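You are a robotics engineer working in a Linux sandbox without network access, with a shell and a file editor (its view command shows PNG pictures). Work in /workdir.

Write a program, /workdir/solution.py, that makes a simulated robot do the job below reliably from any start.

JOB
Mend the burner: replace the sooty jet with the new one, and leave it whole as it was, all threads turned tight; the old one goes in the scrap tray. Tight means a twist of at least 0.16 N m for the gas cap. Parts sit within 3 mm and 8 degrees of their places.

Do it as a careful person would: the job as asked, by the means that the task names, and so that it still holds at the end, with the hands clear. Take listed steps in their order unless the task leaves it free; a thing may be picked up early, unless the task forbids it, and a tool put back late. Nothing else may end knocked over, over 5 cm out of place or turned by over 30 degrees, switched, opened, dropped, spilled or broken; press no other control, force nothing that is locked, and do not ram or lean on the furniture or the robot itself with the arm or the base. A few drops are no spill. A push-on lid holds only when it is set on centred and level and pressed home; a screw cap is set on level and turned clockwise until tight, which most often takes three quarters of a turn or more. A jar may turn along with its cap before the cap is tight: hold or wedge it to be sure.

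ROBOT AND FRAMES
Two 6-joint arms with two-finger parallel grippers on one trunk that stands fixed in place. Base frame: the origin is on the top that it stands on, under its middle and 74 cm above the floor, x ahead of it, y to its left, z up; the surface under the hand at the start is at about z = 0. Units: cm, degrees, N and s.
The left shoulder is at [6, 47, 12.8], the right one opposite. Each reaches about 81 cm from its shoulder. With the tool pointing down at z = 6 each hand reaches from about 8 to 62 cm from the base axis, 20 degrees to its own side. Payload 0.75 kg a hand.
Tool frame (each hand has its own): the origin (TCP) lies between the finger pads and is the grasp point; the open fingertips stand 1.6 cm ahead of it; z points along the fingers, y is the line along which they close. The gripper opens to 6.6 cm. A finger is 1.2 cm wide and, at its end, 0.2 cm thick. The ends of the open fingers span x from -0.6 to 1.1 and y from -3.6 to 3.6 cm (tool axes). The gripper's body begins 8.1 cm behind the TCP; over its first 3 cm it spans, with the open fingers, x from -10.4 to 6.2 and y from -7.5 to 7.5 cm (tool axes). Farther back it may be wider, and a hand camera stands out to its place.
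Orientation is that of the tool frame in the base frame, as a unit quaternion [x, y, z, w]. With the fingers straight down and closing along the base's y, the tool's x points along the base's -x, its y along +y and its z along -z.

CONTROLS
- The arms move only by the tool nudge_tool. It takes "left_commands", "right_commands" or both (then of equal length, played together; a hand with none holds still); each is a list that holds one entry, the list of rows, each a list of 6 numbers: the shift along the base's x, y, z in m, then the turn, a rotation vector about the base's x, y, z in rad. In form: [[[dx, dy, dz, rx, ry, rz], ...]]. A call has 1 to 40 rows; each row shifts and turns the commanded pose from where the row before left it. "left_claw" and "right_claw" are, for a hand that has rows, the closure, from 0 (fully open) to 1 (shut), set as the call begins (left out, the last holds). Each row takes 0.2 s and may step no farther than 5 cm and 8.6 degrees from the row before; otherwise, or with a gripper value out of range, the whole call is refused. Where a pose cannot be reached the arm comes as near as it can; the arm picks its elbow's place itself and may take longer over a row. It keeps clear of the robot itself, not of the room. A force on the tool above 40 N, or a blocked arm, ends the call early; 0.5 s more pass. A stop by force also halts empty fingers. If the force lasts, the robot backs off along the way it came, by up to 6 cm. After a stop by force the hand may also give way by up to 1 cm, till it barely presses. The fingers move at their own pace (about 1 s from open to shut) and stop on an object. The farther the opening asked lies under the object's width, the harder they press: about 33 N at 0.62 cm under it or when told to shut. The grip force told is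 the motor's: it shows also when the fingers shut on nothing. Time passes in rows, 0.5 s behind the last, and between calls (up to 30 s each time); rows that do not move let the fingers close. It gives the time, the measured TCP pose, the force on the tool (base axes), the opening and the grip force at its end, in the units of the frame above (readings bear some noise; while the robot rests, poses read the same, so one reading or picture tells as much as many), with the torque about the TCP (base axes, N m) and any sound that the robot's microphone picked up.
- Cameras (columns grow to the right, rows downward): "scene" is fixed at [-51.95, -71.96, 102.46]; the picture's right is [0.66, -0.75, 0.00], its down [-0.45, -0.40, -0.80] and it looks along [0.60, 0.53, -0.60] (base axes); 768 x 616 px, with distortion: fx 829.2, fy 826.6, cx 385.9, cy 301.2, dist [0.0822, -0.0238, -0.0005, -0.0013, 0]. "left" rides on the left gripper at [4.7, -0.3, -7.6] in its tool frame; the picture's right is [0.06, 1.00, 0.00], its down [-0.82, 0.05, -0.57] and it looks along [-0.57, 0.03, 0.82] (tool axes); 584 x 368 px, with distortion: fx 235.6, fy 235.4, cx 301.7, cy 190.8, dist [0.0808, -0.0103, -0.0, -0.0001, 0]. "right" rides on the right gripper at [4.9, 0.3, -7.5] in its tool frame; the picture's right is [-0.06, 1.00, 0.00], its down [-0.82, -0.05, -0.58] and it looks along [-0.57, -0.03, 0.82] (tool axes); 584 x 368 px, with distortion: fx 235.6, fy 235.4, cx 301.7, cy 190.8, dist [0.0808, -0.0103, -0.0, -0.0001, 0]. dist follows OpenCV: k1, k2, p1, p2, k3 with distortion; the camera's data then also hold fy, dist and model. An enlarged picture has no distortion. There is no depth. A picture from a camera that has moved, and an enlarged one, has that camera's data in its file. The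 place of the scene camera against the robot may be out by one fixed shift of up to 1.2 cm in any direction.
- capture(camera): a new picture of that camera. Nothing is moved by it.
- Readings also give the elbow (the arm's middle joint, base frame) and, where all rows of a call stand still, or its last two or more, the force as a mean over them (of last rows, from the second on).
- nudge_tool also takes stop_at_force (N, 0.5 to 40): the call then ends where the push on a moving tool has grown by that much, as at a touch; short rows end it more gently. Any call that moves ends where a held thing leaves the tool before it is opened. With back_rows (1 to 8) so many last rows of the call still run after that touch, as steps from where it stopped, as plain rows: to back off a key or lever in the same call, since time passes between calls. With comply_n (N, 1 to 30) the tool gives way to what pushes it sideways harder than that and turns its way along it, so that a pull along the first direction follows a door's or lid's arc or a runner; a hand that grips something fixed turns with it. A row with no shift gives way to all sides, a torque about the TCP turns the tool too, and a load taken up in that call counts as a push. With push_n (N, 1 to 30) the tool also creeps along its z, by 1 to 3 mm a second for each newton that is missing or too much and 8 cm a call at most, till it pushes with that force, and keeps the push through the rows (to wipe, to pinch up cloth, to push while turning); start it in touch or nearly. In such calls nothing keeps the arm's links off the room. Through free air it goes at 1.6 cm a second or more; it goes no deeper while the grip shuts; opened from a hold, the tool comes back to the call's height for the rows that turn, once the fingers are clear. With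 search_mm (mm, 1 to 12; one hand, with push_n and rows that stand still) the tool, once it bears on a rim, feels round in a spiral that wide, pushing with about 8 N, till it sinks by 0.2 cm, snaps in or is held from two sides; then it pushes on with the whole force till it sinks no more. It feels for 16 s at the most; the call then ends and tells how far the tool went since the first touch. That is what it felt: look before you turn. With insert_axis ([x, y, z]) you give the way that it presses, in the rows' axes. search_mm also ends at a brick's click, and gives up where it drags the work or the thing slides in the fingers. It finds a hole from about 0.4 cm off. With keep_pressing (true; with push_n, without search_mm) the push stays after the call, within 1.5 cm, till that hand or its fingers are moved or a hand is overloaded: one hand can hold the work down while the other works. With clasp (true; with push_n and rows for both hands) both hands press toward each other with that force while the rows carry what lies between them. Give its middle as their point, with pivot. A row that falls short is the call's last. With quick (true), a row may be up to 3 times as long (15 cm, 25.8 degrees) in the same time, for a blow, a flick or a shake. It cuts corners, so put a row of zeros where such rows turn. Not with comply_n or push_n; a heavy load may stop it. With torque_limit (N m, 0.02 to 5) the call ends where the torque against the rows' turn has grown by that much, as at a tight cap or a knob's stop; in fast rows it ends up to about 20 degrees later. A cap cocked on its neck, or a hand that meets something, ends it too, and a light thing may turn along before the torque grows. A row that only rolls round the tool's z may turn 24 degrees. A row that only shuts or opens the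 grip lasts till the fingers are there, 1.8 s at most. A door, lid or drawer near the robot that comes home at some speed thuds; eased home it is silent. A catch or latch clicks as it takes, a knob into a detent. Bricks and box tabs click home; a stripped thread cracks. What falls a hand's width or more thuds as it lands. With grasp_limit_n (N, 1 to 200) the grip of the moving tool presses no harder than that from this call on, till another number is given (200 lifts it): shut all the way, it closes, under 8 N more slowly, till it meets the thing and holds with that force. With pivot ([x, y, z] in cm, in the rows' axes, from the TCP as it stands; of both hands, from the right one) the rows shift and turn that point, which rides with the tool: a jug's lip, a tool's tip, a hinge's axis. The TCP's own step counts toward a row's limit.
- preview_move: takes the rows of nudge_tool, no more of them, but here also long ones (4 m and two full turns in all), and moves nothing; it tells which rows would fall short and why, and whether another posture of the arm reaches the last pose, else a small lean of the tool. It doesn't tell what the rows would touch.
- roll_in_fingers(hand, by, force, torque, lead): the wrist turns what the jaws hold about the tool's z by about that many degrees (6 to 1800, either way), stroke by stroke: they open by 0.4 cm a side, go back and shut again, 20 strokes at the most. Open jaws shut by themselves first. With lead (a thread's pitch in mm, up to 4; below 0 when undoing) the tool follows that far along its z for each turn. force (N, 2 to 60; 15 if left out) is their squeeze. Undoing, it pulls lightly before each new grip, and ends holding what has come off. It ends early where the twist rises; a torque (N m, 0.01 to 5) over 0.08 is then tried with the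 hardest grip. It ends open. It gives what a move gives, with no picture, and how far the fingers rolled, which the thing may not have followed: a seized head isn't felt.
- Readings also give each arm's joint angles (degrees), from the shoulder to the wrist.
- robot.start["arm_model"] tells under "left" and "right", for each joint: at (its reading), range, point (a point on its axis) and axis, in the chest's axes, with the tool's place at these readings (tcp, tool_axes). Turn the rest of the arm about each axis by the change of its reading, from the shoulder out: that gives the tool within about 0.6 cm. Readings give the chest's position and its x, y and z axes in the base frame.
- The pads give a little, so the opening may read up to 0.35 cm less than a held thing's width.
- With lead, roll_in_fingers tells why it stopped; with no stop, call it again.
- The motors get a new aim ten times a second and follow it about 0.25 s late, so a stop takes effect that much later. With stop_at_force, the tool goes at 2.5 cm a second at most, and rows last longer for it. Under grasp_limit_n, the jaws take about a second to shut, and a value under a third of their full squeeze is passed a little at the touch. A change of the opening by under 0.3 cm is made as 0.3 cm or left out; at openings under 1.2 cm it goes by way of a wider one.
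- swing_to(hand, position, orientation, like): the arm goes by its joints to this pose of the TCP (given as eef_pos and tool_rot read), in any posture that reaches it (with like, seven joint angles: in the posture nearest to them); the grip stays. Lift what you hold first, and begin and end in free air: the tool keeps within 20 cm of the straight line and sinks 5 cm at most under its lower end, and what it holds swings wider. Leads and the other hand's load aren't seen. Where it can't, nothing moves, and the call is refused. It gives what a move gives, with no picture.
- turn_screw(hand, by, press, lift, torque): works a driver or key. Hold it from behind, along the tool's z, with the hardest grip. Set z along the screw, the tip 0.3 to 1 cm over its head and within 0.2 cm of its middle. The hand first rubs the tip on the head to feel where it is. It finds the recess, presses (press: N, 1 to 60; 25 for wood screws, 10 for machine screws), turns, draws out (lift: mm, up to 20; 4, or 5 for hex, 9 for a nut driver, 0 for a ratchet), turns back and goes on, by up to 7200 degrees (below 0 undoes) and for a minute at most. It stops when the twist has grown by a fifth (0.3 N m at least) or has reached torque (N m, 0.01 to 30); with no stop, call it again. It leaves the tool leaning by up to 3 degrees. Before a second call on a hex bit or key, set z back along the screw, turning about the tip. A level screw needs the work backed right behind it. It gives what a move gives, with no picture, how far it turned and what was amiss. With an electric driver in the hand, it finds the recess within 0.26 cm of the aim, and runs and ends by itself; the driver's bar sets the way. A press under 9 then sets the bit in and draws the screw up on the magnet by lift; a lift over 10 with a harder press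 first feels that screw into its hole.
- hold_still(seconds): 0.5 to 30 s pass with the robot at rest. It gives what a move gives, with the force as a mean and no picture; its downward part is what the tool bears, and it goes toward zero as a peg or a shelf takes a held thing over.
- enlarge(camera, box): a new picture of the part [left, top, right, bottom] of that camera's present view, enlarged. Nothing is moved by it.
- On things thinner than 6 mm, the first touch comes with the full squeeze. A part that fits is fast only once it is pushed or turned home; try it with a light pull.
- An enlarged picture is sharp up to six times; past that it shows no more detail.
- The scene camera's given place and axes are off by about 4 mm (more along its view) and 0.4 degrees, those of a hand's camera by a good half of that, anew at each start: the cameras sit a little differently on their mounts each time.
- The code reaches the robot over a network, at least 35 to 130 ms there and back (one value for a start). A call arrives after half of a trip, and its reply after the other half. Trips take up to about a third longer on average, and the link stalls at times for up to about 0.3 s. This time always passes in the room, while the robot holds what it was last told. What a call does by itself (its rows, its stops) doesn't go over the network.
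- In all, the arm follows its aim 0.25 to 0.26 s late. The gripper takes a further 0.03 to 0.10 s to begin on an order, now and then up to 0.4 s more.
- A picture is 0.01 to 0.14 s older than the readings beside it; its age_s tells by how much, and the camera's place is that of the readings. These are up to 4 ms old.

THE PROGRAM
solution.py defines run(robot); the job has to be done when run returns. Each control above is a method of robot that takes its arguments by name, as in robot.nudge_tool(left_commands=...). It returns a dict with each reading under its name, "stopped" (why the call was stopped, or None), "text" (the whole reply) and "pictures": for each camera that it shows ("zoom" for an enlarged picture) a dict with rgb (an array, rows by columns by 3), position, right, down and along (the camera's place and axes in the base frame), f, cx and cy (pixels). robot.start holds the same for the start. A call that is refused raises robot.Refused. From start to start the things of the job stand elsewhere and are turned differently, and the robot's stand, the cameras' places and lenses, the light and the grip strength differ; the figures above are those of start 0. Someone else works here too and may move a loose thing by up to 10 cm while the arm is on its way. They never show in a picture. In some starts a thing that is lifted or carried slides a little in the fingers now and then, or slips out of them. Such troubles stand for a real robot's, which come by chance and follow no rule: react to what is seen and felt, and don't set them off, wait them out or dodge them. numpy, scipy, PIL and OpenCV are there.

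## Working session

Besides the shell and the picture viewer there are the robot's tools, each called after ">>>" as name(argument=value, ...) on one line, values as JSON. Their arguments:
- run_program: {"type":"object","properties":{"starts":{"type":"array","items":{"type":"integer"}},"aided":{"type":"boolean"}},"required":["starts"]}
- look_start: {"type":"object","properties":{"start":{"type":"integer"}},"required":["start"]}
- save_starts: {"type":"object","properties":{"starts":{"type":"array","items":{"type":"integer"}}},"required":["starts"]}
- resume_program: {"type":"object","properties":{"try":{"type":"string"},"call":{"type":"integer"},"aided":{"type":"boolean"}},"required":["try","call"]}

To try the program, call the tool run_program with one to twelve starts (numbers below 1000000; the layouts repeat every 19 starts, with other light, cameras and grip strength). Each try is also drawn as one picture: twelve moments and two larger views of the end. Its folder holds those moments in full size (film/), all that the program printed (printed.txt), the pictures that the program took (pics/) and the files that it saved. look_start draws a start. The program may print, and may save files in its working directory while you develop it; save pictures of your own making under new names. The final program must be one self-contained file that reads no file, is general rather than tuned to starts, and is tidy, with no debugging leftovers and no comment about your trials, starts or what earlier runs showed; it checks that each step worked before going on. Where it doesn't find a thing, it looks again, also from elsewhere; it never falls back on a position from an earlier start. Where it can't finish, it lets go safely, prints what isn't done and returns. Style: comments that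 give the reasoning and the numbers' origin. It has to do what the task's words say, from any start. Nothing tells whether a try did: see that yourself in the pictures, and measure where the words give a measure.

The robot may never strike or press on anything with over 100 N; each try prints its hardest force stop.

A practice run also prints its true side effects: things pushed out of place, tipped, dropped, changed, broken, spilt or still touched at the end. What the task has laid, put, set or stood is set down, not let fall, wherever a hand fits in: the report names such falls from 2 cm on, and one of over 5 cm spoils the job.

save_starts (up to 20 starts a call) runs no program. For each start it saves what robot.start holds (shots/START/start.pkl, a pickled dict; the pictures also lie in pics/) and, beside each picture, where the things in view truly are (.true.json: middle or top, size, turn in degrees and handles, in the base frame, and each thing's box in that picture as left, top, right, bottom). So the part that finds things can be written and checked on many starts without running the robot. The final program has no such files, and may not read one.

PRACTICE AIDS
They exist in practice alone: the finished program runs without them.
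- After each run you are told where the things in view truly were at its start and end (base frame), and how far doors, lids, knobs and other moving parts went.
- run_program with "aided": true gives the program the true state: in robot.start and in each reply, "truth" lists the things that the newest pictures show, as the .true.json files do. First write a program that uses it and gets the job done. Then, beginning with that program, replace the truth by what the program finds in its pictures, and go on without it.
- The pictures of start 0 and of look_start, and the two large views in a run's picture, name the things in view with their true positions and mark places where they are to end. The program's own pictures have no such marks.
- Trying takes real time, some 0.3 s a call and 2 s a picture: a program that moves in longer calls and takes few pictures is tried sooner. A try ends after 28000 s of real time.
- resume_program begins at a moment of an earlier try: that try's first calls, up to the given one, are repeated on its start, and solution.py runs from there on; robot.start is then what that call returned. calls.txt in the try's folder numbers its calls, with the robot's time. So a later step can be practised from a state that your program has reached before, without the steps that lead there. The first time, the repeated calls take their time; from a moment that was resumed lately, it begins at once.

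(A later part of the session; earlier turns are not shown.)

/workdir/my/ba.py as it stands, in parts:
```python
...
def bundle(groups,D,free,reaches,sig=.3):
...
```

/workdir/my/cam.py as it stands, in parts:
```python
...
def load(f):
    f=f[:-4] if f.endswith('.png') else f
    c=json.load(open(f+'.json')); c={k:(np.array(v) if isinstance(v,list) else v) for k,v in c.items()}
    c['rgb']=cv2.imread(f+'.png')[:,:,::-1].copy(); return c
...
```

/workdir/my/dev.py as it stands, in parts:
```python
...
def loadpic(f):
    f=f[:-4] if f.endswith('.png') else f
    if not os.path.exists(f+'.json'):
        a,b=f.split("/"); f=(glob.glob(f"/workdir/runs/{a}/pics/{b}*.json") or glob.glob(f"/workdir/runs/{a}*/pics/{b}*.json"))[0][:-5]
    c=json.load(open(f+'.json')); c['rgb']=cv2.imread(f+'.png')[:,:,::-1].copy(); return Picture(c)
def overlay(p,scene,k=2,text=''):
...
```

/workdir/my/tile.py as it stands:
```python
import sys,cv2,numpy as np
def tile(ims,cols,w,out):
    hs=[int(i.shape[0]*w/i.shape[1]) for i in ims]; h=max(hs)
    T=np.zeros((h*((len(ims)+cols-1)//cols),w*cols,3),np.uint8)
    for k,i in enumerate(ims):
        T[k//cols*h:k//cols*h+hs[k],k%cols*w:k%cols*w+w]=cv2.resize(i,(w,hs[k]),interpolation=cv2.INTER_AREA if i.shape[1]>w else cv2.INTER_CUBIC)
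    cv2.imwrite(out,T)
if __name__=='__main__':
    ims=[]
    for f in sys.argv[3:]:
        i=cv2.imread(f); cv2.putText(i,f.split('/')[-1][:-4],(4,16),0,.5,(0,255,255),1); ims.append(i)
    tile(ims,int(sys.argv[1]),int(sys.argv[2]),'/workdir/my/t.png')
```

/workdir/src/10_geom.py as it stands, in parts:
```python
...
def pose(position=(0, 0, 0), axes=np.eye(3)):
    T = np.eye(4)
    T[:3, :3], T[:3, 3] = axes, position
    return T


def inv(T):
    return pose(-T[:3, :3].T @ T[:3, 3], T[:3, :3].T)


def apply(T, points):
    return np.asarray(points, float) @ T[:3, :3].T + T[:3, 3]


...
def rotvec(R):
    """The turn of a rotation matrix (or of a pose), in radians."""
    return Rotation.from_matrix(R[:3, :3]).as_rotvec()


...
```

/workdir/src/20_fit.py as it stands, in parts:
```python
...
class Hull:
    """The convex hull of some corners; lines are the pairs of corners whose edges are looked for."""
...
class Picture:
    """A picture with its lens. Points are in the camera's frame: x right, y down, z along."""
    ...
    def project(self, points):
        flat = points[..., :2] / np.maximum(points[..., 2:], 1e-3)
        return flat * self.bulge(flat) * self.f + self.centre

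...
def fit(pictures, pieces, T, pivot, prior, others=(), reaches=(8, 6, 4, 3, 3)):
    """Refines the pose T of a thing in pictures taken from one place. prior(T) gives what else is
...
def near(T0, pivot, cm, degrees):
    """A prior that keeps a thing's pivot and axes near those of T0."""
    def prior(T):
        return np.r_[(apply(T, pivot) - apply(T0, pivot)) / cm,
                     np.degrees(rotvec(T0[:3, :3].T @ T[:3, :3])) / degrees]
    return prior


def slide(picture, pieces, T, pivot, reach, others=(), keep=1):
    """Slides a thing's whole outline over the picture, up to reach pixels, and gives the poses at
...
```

View /workdir/my/t.png

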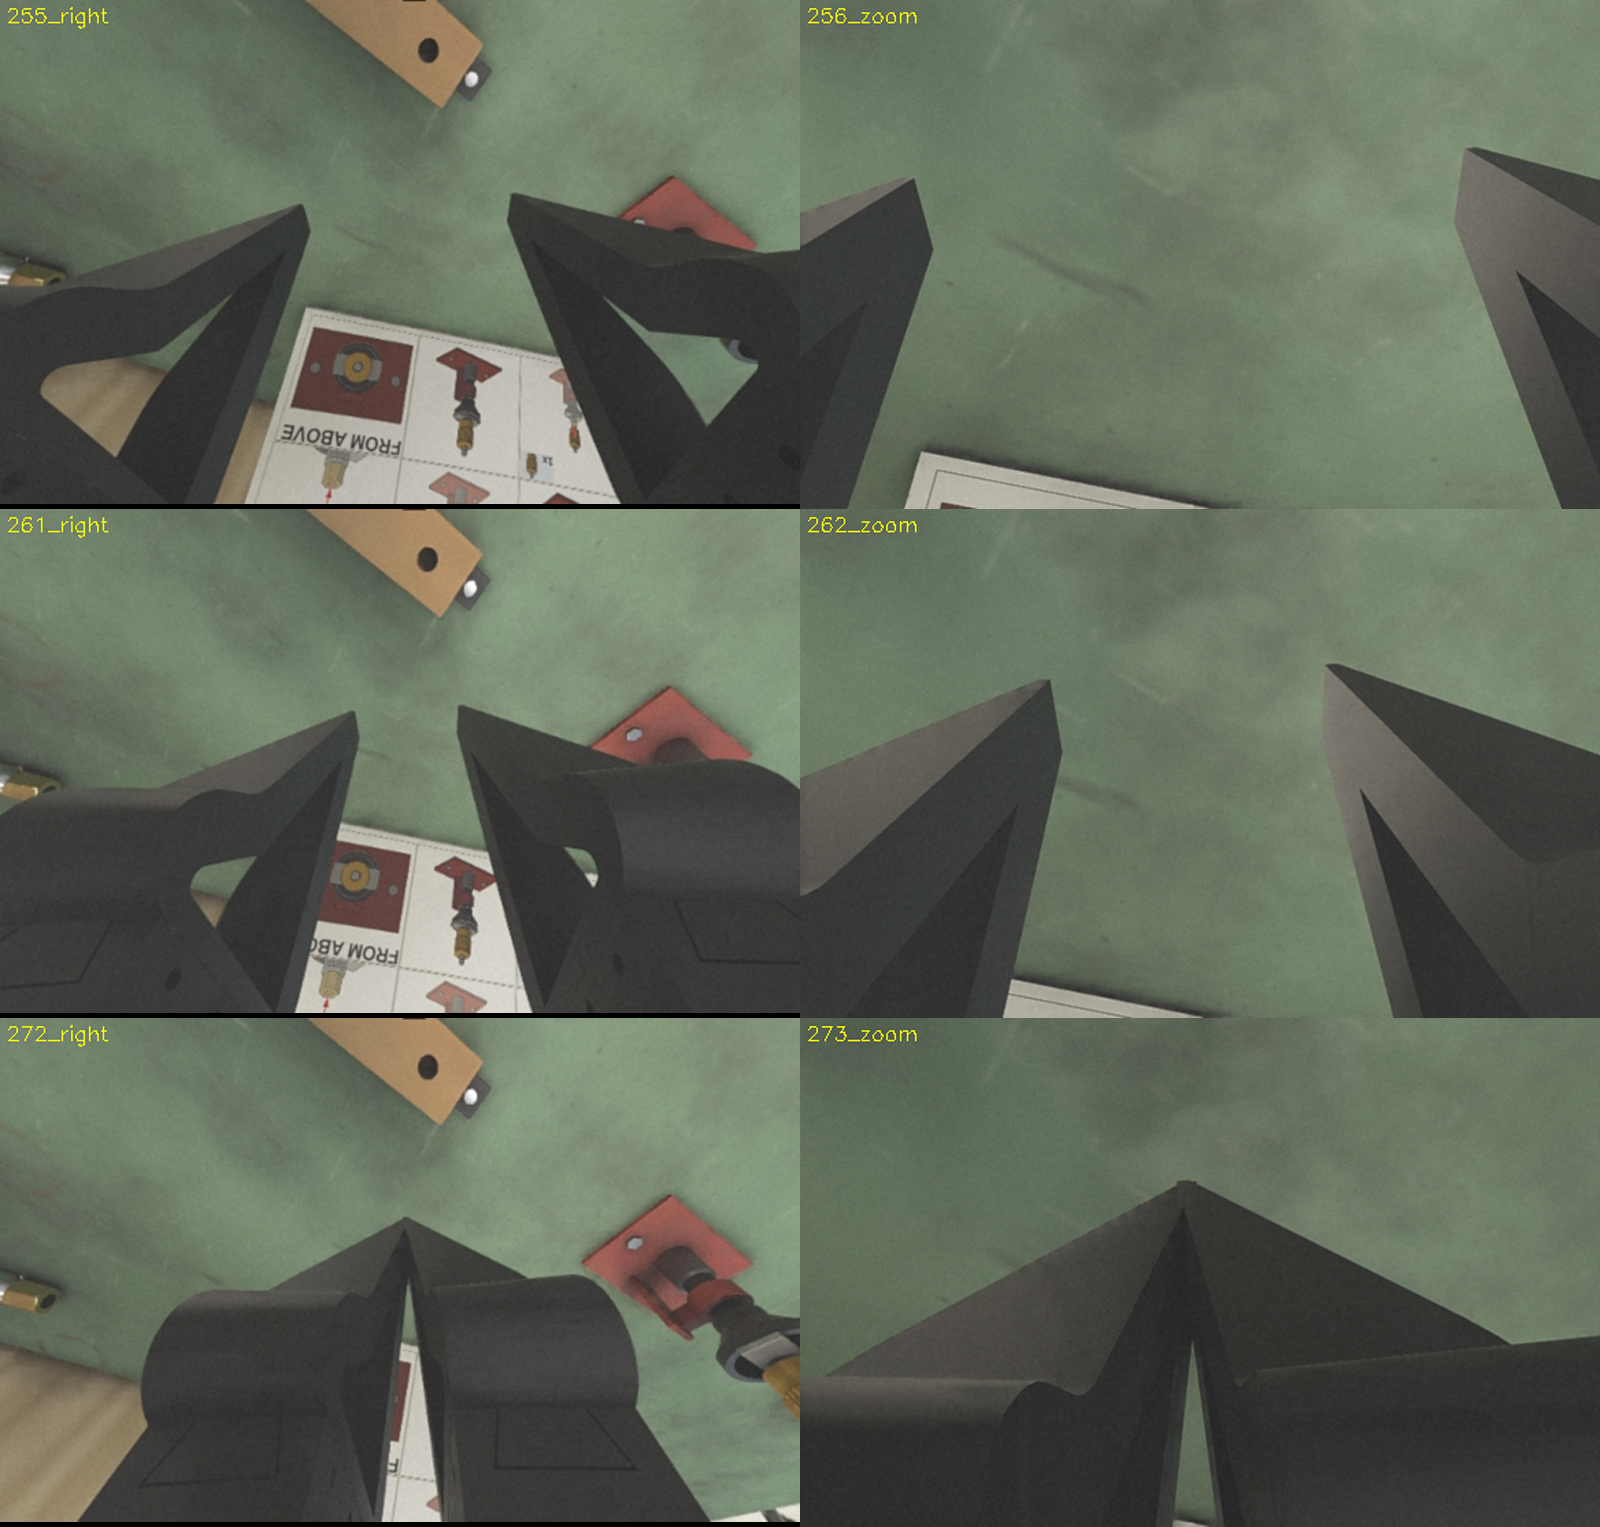

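View /workdir/runs/011_start6/pics/263_zoom.png

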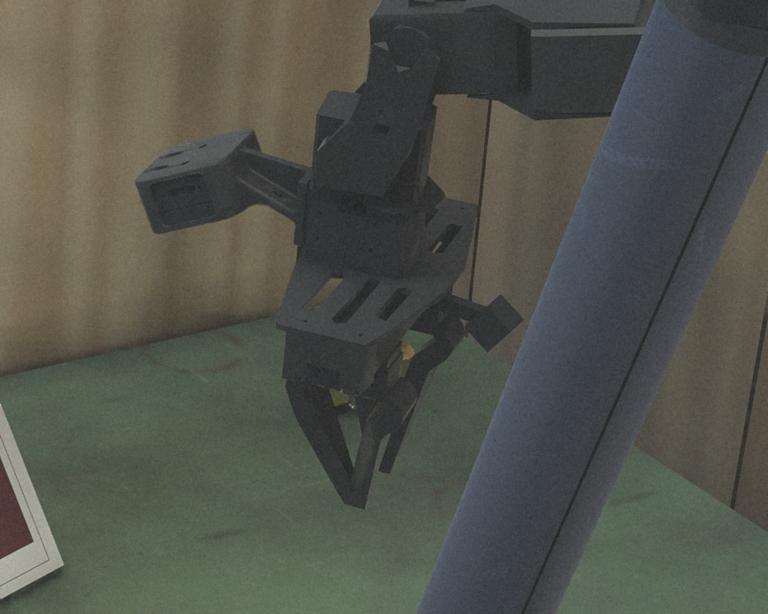

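```bash
cd /workdir; cat runs/011_start6/pics/255_right.json; echo; cat runs/011_start6/pics/256_zoom.json; echo; python3 -c "
import pickle
log,am=pickle.load(open('runs/011_start6/log.pkl','rb'))
for l in log[-6:]: print(l['right_opening'],l['right_eef_pos'],l['right_tool_rot'])
print(am['right'])
"
```

```text
{"position": [26.16, -27.86, 27.29], "right": [-0.592, 0.806, -0.0004], "down": [0.6625, 0.4868, 0.5692], "along": [0.459, 0.3367, -0.8222], "f": 235.6, "cx": 301.7, "cy": 190.8, "fy": 235.4, "dist": [0.0808, -0.0103, -0.0, -0.0001, 0], "model": "radial", "age_s": 0.02}
{"position": [26.16, -27.86, 27.29], "right": [-0.592, 0.806, -0.0004], "down": [0.6625, 0.4868, 0.5692], "along": [0.459, 0.3367, -0.8222], "f": 631.2, "cx": 296.2, "cy": 240.6, "age_s": 0.031}
6.6 [29.85, -25.07, 19.73] [-0.339, 0.941, -0.002, -0.003]
4.99 [29.87, -25.07, 19.73] [-0.343, 0.939, -0.003, -0.003]
3.3 [29.85, -25.03, 19.73] [-0.343, 0.939, 0.0, -0.003]
2.0 [29.86, -25.04, 19.73] [-0.343, 0.939, 0.0, -0.003]
0.99 [29.87, -25.04, 19.72] [-0.343, 0.939, 0.0, -0.003]
0.0 [29.88, -25.04, 19.71] [-0.343, 0.939, 0.0, -0.003]
{'at': [-0.02, -19.2, 0.0, 90.74, 0.04, 108.93, -0.22], 'range': [[-175.0, 175.0], [-104.0, 70.0], [0.0, 0.0], [2.0, 178.0], [-175.0, 175.0], [-105.0, 126.0], [-175.0, 175.0]], 'point': [[6.0, -47.0, -4.8], [6.0, -47.0, 0.0], [6.0, -47.0, 0.0], [1.76, -47.0, 30.29], [20.73, -47.01, 36.63], [30.21, -47.01, 39.79], [30.13, -47.0, 29.32]], 'axis': [[0.0, 0.0, 1.0], [0.0004, 1.0, 0.0], [0.0, 0.0, 0.0], [0.0004, 1.0, 0.0], [0.9485, -0.0004, 0.3167], [0.0002, 1.0, 0.0006], [-0.0081, 0.0006, -1.0]], 'slides': [False, False, False, False, False, False, False], 'tcp': [30.06, -47.0, 19.82], 'tool_axes': [[-1.0, -0.0029, 0.0073], [-0.0029, 1.0, 0.0007], [-0.0073, 0.0006, -1.0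]]}
```

```bash
cd /workdir; export OMP_NUM_THREADS=1; cat > my/t5.py <<'E'
exec(open('/workdir/my/dev.py').read()); exec(open('/workdir/my/ba.py').read())
def fingers(D,op):
    out=[]
    for s in (1,-1):
        h=op/2+D['g']
        c=[(.6,h,1.6),(-.6,h,1.6),(-.6,h+D['t'],1.6),(.6,h+D['t'],1.6),(D['xa'],h+D['yi'],-1),(-D['xb'],h+D['yi'],-1),(-D['xb'],h+D['yo'],-1),(D['xa'],h+D['yo'],-1)]
        out.append(Hull('finger',np.array(c)*[1,s,1]+[0,0,D['z']],[(0,1),(1,5),(0,3),(3,7),(0,4)]))
    return out
D=dict(g=0,t=.15,xa=1.1,xb=1.2,yi=.08,yo=1.,z=0)
log,am=pickle.load(open('runs/011_start6/log.pkl','rb'))
rd=lambda r,h:pose(r[h+'_eef_pos'],Rotation.from_quat(r[h+'_tool_rot']).as_matrix())
views=[]
for l,n in zip(log[-6:],(256,259,262,266,269,273)):
    p=loadpic(f'011/{n}'); T=inv(p.camera)@rd(l,'right'); 
    if n==256: T0=T
    print(T[:3,3]); 
    if n<=266: views.append((p,lambda D,op=l['right_opening']:fingers(D,op)))
piv=np.array([0,0,1.6])
G=dict(views=views,T=T0,prior=near(T0,piv,.3,.25),pivot=piv)
G['T']=slide(views[0][0],fingers(D,6.6),T0,piv,30)[0]
bundle([G],D,['g','t','xa','xb','yi','yo'],[16,12,8,6,4,3,3,3])
print(inv(G['T'])[:3,3],inv(T0)[:3,3],np.degrees(rotvec(inv(T0)@G['T'])))
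tile([overlay(p,[(fn(D),G['T'])]) for p,fn in views],2,900,'my/t.png')
E
python3 my/t5.py
```

```text
[ 0.067 -0.5    8.849]
[ 0.072 -0.513  8.87 ]
[ 0.083 -0.515  8.83 ]
[ 0.07  -0.512  8.823]
[ 0.071 -0.516  8.823]
[ 0.067 -0.513  8.827]
support [0.8  0.83 0.85 0.83]
g=0.019(9) t=0.083(27) xa=1.041(42) xb=1.471(57) yi=0.244(21) yo=1.437(98)
[ 4.796  0.467 -7.798] [ 4.674  0.191 -7.528] [0.056 0.02  0.082]
```

View /workdir/my/t.png

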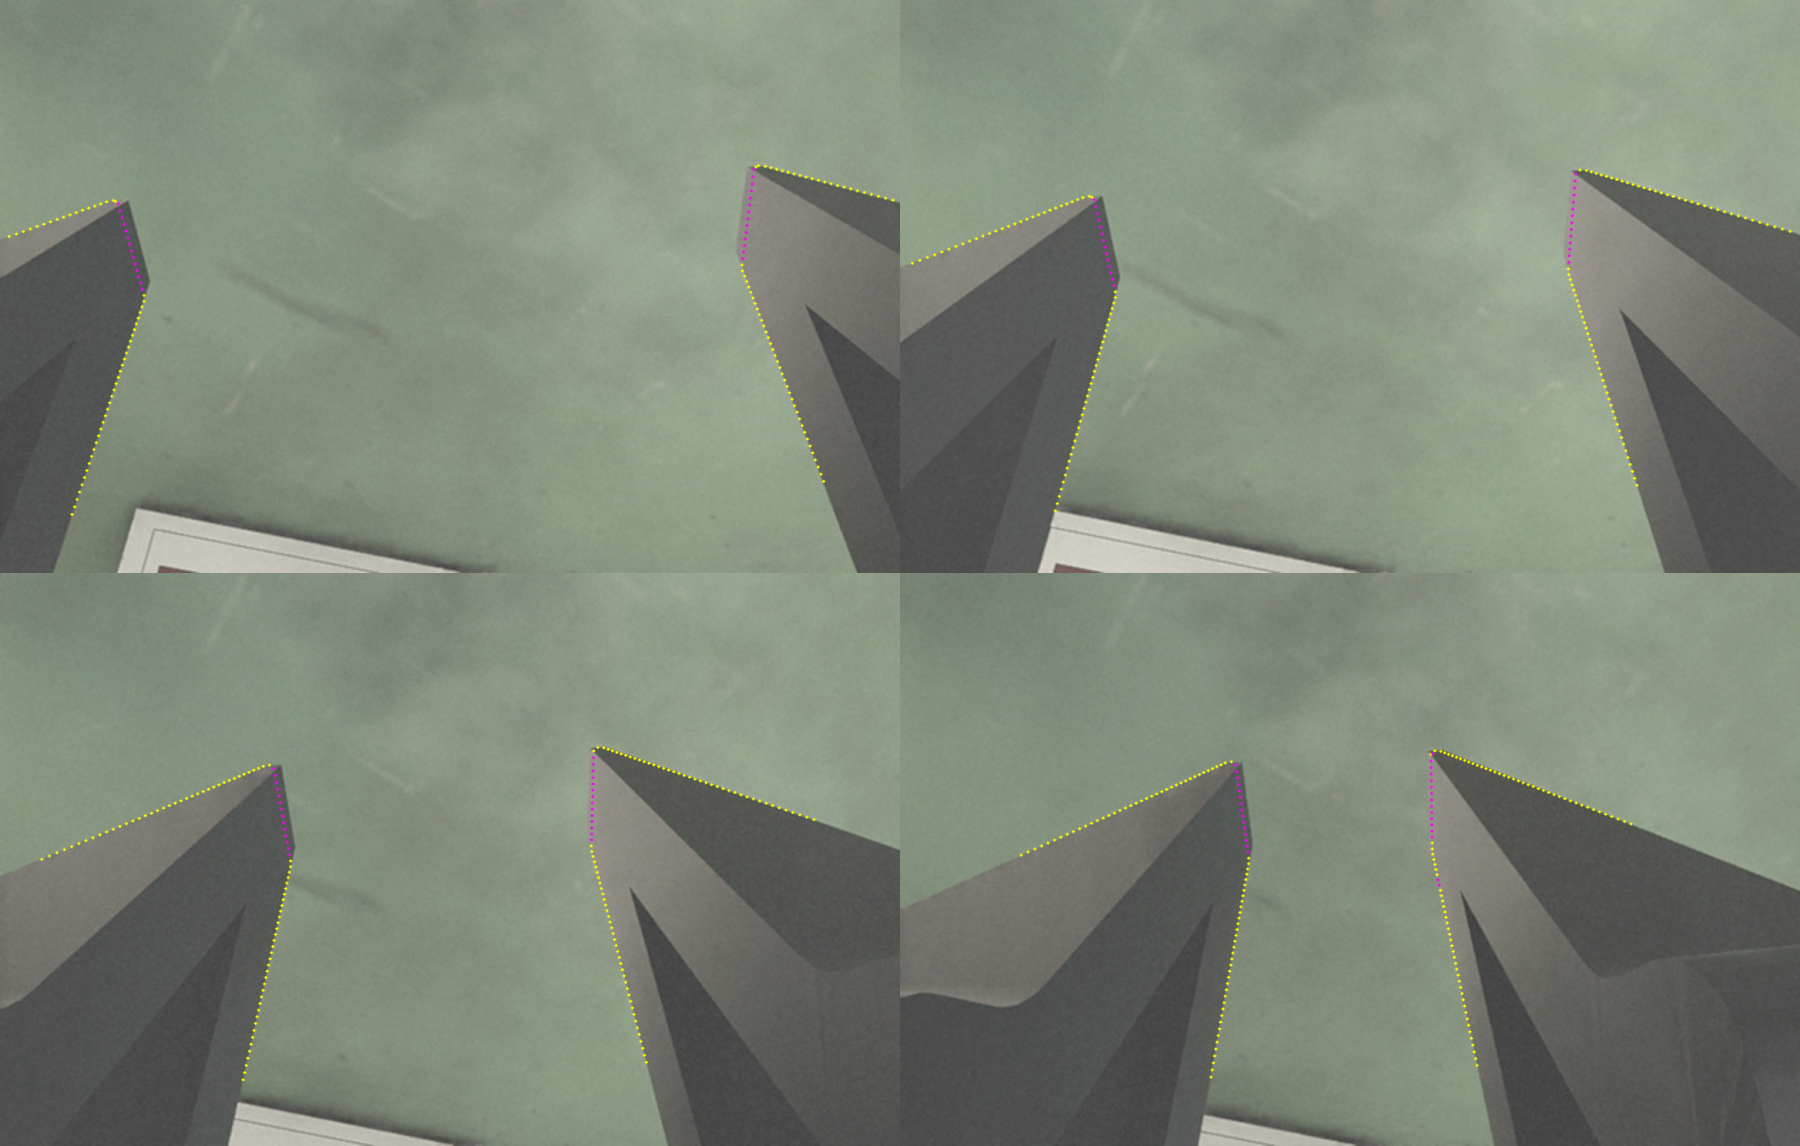

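```bash
cd /workdir; export OMP_NUM_THREADS=1; sed -i "s/c=\[(.6,h,1.6),(-.6,h,1.6),(-.6,h+D\['t'\],1.6),(.6,h+D\['t'\],1.6)/c=[(D['w'],h,1.6),(-D['w'],h,1.6),(-D['w'],h+D['t'],1.6),(D['w'],h+D['t'],1.6)/; s/D=dict(g=0,t=.15,xa=1.1,xb=1.2,yi=.08,yo=1.,z=0)/D=dict(g=0,t=.15,xa=1.0,xb=1.3,yi=.15,yo=1.3,z=0,w=.55)/; s/\['g','t','xa','xb','yi','yo'\],\[16,12,8,6,4,3,3,3\]/['g','t','xa','xb','yi','yo','w'],[16,16,16,16,12,12,12,8,8,6,4,3,3,3]/" my/t5.py; python3 my/t5.py | tail -3
```

```text
support [0.7  0.66 0.63 0.61]
g=-0.013(7) t=0.370(14) xa=0.678(83) xb=1.438(52) yi=0.265(19) yo=0.628(89) w=0.498(8)
[ 4.787  0.47  -7.979] [ 4.674  0.191 -7.528] [-0.032  0.02   0.154]
```

View /workdir/my/t.png

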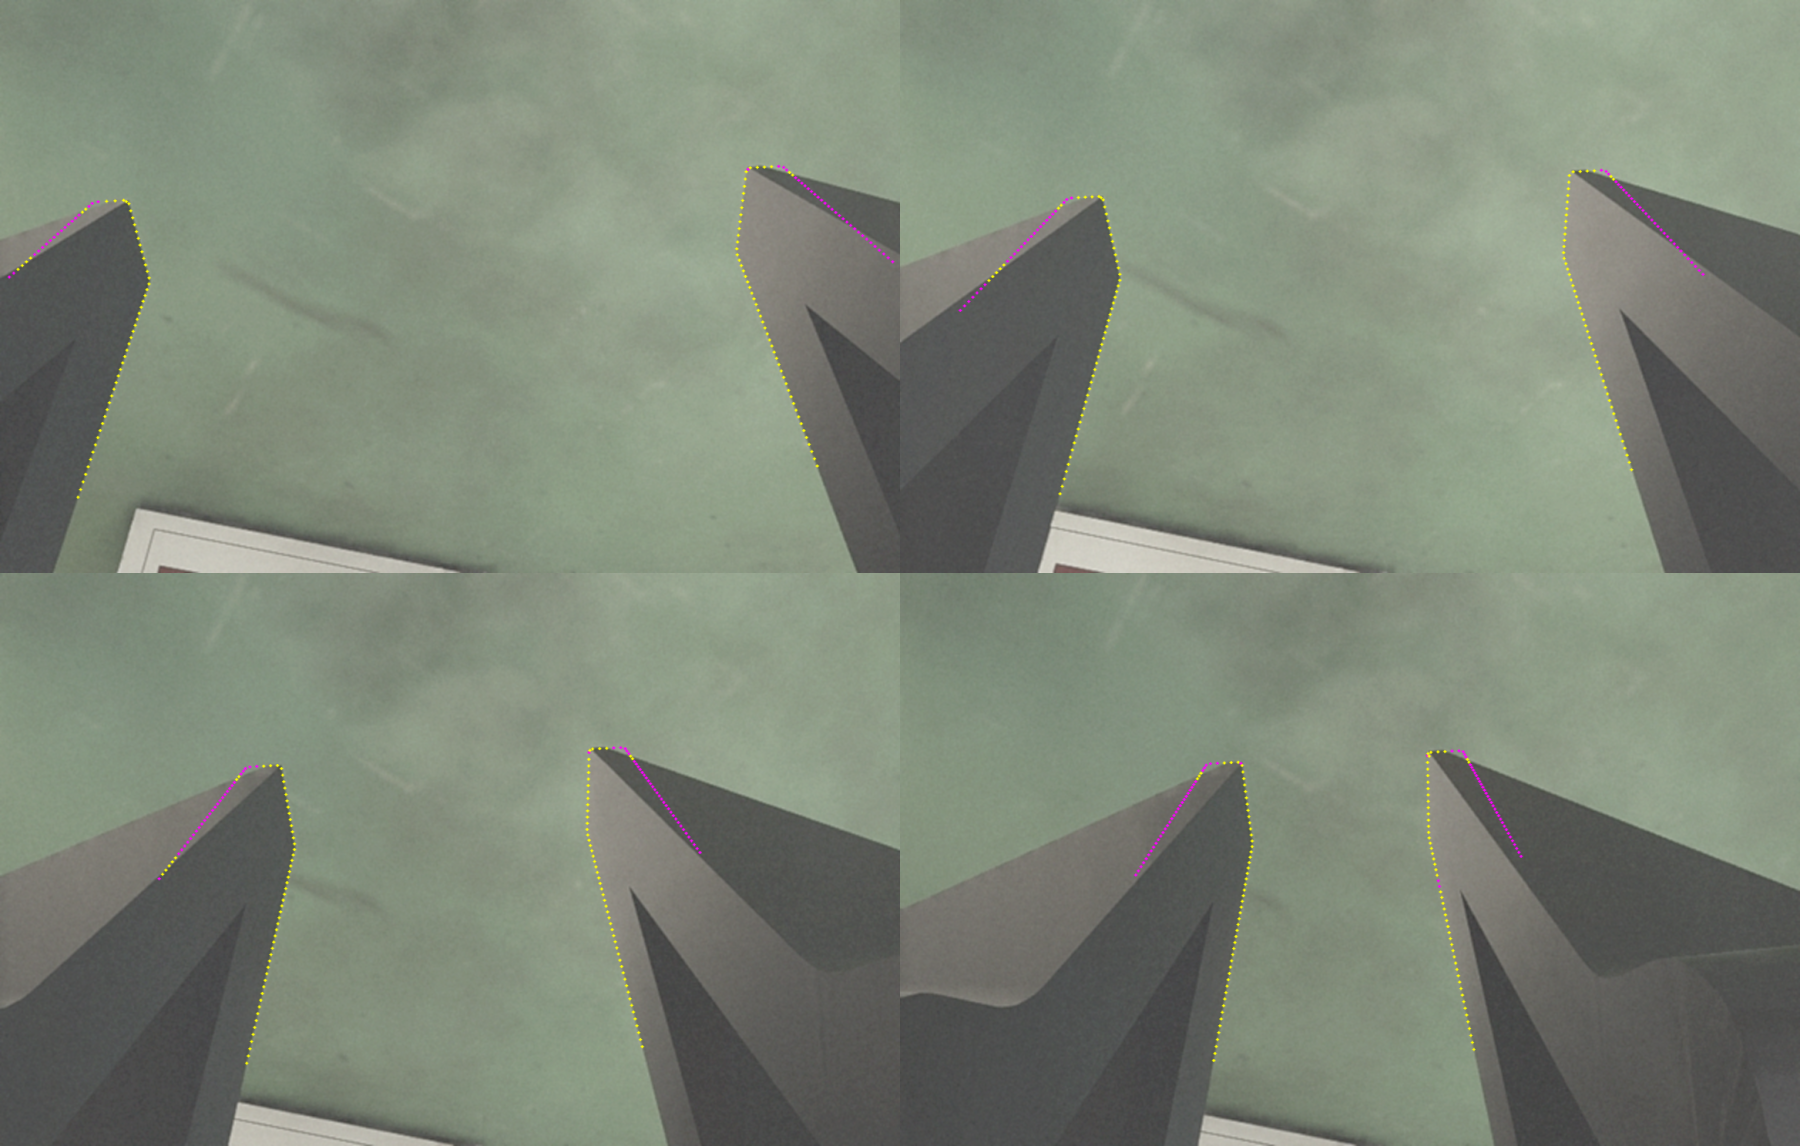

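```bash
cd /workdir; export OMP_NUM_THREADS=1; cat > my/t5.py <<'E'
exec(open('/workdir/my/dev.py').read()); exec(open('/workdir/my/ba.py').read())
def fingers(D,op):
    out=[]
    for s in (1,-1):
        h=op/2+D['g']; w=D['w']
        c=[(w,h,1.6),(-w,h,1.6),(-w,h+D['t'],1.6),(w,h+D['t'],1.6),(D['xa'],h+D['yi'],-1),(-D['xb'],h+D['yi'],-1),(-D['xb'],h+D['yo'],-1),(D['xa'],h+D['yo'],-1)]
        out.append(Hull('finger',np.array(c)*[1,s,1]+[D['x'],0,D['z']],[(0,1),(1,5),(0,3),(3,7)]))
    return out
D=dict(g=-.013,t=.12,xa=1.04,xb=1.44,yi=.265,yo=1.43,z=0,w=.5,x=0)
log,am=pickle.load(open('runs/011_start6/log.pkl','rb'))
rd=lambda r,h:pose(r[h+'_eef_pos'],Rotation.from_quat(r[h+'_tool_rot']).as_matrix())
views=[]
for l,n in zip(log[-6:],(256,259,262,266,269,273)):
    p=loadpic(f'011/{n}'); T=inv(p.camera)@rd(l,'right'); 
    if n==256: T0=T
    if n<=266: views.append((p,lambda D,op=l['right_opening']:fingers(D,op)))
piv=np.array([0,0,1.6])
G=dict(views=views,T=T0,prior=near(T0,piv,.3,.25),pivot=piv)
G['T']=inv(pose([4.787,.47,-7.979],inv(T0)[:3,:3]))
bundle([G],D,['g','t','xa','xb','yi','yo','w'],[8,6,6,4,3,3,3])
print(inv(G['T'])[:3,3],inv(T0)[:3,3],np.degrees(rotvec(inv(T0)@G['T'])))
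out=[]
for s in range(19):
    st=pickle.load(open(f'shots/{s}/start.pkl','rb'))
    for h in ('left','right'):
        p=Picture(st['pictures'][h]); T1=inv(p.camera)@rd(st,h); m=fingers(D,st[h+'_opening'])
        f=max((fit([p],m,T,piv,near(T1,piv,.3,.25),reaches=(5,4,3,3)) for T in slide(p,m,T1,piv,12,keep=2)),key=lambda f:f.support)
        e=apply(inv(T1)@f.pose,piv)-piv; out.append(np.r_[e,f.support])
        print(s,h,inv(T1)[:3,3],e,round(f.support,2))
out=np.array(out); ok=out[:,3]>.75; print(ok.sum(),out[ok].mean(0),out[ok].std(0))
tile([overlay(p,[(fn(D),G['T'])]) for p,fn in views[:2]],2,900,'my/t.png')
E
python3 my/t5.py
```

```text
support [1.   1.   0.99 0.98]
g=-0.013(8) t=0.163(25) xa=0.999(36) xb=1.442(51) yi=0.265(19) yo=1.366(83) w=0.500(9)
[ 4.778  0.474 -7.98 ] [ 4.674  0.191 -7.528] [-0.025  0.002  0.104]
0 left [ 4.775 -0.259 -7.564] [ 0.581  0.03  -0.14 ] 0.93
0 right [ 4.754  0.189 -7.442] [0.532 0.05  0.42 ] 0.58
1 left [ 4.716 -0.329 -7.605] [ 0.622  0.006 -0.087] 0.98
1 right [ 4.604  0.323 -7.562] [ 0.333 -0.021 -0.104] 0.56
2 left [ 4.736 -0.335 -7.552] [ 0.421 -0.131 -0.119] 1.0
2 right [ 4.595  0.299 -7.525] [ 0.551  0.062 -0.015] 1.0
3 left [ 4.646 -0.259 -7.595] [ 0.347  0.123 -0.113] 1.0
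3 right [ 4.785  0.315 -7.541] [0.62  0.099 0.06 ] 0.64
4 left [ 4.79  -0.269 -7.583] [ 0.686  0.045 -0.345] 1.0
4 right [ 4.645  0.189 -7.533] [ 0.511 -0.107  0.231] 1.0
5 left [ 4.731 -0.225 -7.582] [ 0.542  0.308 -0.157] 1.0
5 right [ 4.765  0.154 -7.553] [ 0.784 -0.144 -0.478] 1.0
6 left [ 4.766 -0.279 -7.574] [ 0.628 -0.045 -0.097] 1.0
6 right [ 4.6    0.218 -7.543] [-0.15  -0.295  0.34 ] 0.65
7 left [ 4.725 -0.329 -7.555] [ 0.405 -0.033  0.006] 0.88
7 right [ 4.61   0.294 -7.527] [ 0.127 -0.077  0.091] 0.82
8 left [ 4.675 -0.329 -7.555] [ 0.445 -0.061 -0.01 ] 1.0
8 right [ 4.679  0.379 -7.593] [0.148 0.177 0.342] 0.71
9 left [ 4.646 -0.229 -7.594] [ 0.501  0.047 -0.278] 0.93
9 right [ 4.815  0.264 -7.534] [0.428 0.044 0.214] 0.96
10 left [ 4.7   -0.213 -7.575] [0.41  0.473 0.033] 0.96
10 right [ 4.799  0.284 -7.522] [ 0.265 -0.023 -0.089] 0.7
11 left [ 4.646 -0.239 -7.594] [0.318 0.136 0.246] 0.95
11 right [ 4.831  0.295 -7.532] [ 0.289 -0.302  0.231] 0.78
12 left [ 4.656 -0.235 -7.593] [ 0.27  -0.191  0.077] 0.83
12 right [ 4.825  0.29  -7.534] [0.237 0.213 0.183] 0.97
13 left [ 4.776 -0.294 -7.605] [ 0.422 -0.193  0.311] 0.94
13 right [ 4.592  0.217 -7.564] [ 0.506 -0.003 -0.026] 0.83
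14 left [ 4.776 -0.294 -7.595] [ 0.411 -0.08  -0.048] 1.0
14 right [ 4.64   0.238 -7.555] [ 0.306  0.057 -0.116] 0.91
15 left [ 4.671 -0.32  -7.583] [0.508 0.071 0.095] 0.44
15 right [ 4.696  0.4   -7.534] [0.713 0.166 0.067] 0.58
16 left [ 4.716 -0.234 -7.585] [ 0.545  0.067 -0.031] 0.99
16 right [ 4.745  0.178 -7.553] [ 0.384 -0.051  0.032] 0.97
17 left [ 4.655 -0.244 -7.583] [ 0.367 -0.135  0.097] 0.75
17 right [ 4.825  0.309 -7.524] [0.505 0.257 0.12 ] 1.0
18 left [ 4.755 -0.299 -7.604] [ 0.102 -0.21   0.333] 0.92
18 right [ 4.6    0.234 -7.544] [ 0.325 -0.26   0.153] 1.0
30 [ 0.433 -0.005  0.01   0.943] [0.152 0.168 0.187 0.072]
```

```bash
cd /workdir; export OMP_NUM_THREADS=1; cat >> my/t5.py <<'E'
ims=[]
for s,h in ((0,'left'),(0,'right'),(6,'left'),(6,'right'),(5,'right'),(12,'right'),(18,'left'),(15,'left')):
    st=pickle.load(open(f'shots/{s}/start.pkl','rb'))
    p=Picture(st['pictures'][h]); T1=inv(p.camera)@rd(st,h); m=fingers(D,st[h+'_opening'])
    f=max((fit([p],m,T,piv,near(T1,piv,.3,.25),reaches=(5,4,3,3)) for T in slide(p,m,T1,piv,12,keep=2)),key=lambda f:f.support)
    im=overlay(p,[(m,f.pose)],4)
    for q in m:
        for u in p.project(apply(T1,q.corners[:2])): cv2.circle(im,tuple(((u+.5)*4).astype(int)),3,(0,0,255),-1)
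    im=im[400:900,600:1800].copy(); cv2.putText(im,f'{s} {h}',(10,30),0,1,(255,255,255),2); ims.append(im)
tile(ims,2,900,'my/t.png')
E
python3 my/t5.py | tail -1
```

```text
30 [ 0.433 -0.005  0.01   0.943] [0.152 0.168 0.187 0.072]
```

View /workdir/my/t.png

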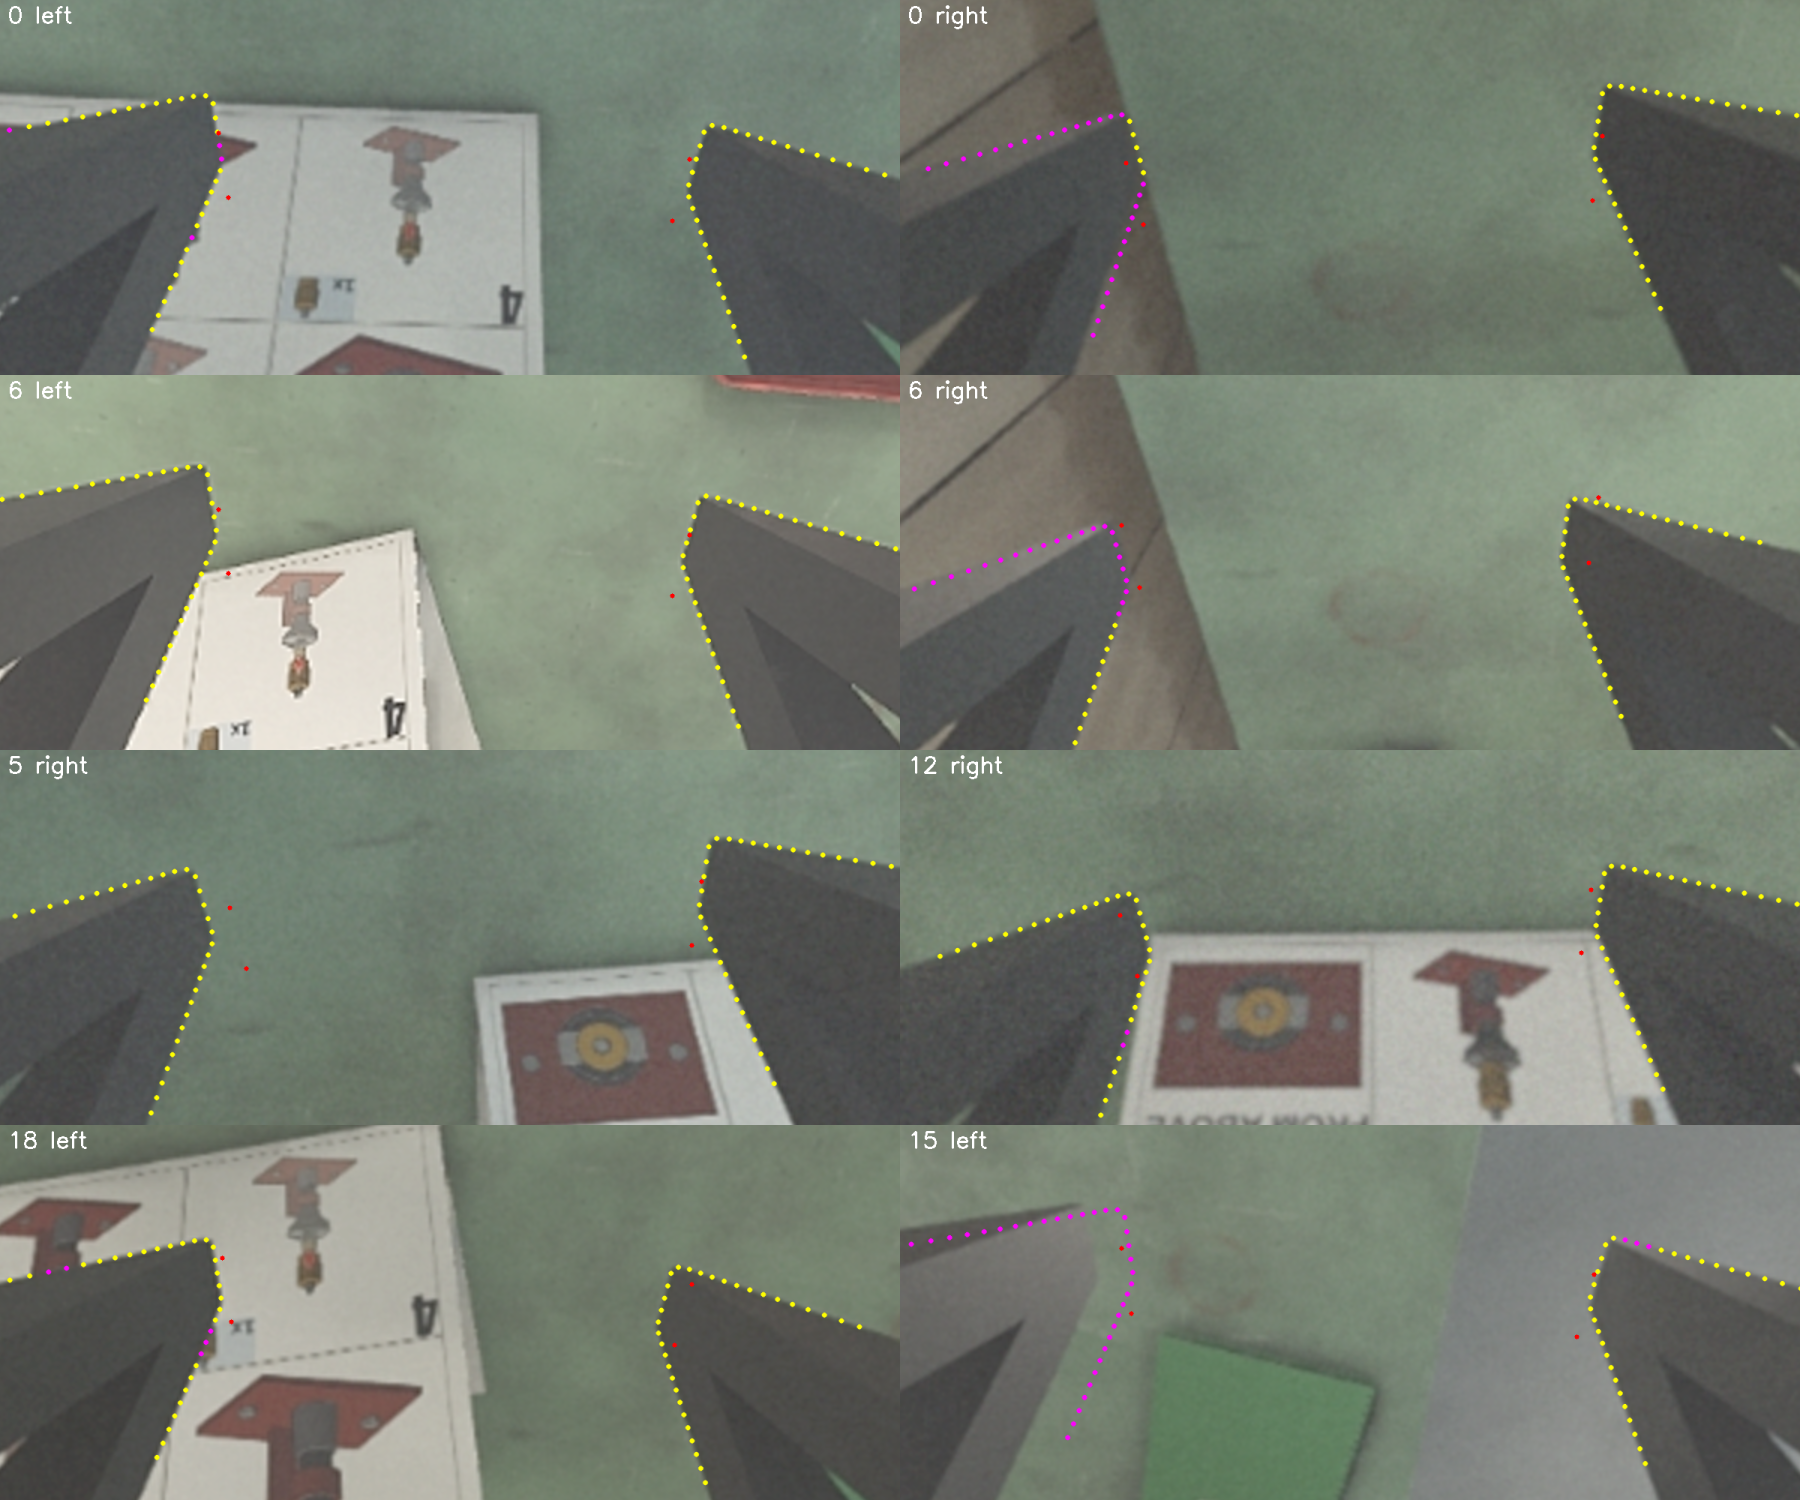

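```bash
cd /workdir; export OMP_NUM_THREADS=1
cat my/t4.py | head -40; python3 -c "import matplotlib; print(matplotlib.__version__)"
```

```text
exec(open('my/dev.py').read())
log,am=pickle.load(open(sys.argv[1]+'/log.pkl','rb')); ch=Chain(am['right'],np.array([0,0,12.8]))
im=np.full((600,1800,3),255,np.uint8)
for j in range(6):
    L=[l for l in log if l['tag']==j]
    q=np.array([l['right_joint angles'] for l in L])[:,JOINTS]; c=np.array([l['cmd'] for l in L])
    tau=np.array([ch.jacobian(a).T@np.r_[np.array(l['right_contact_force'])/100*57.3,l['right_ft_torque']] for a,l in zip(q,L)])
    print(j,'lag',np.round((c-q)[::2,j],2)); print('  tau',np.round(tau[::2,j],2))Traceback (most recent call last):
  File "<string>", line 1, in <module>
    import matplotlib; print(matplotlib.__version__)
    ^^^^^^^^^^^^^^^^^
ModuleNotFoundError: No module named 'matplotlib'
```

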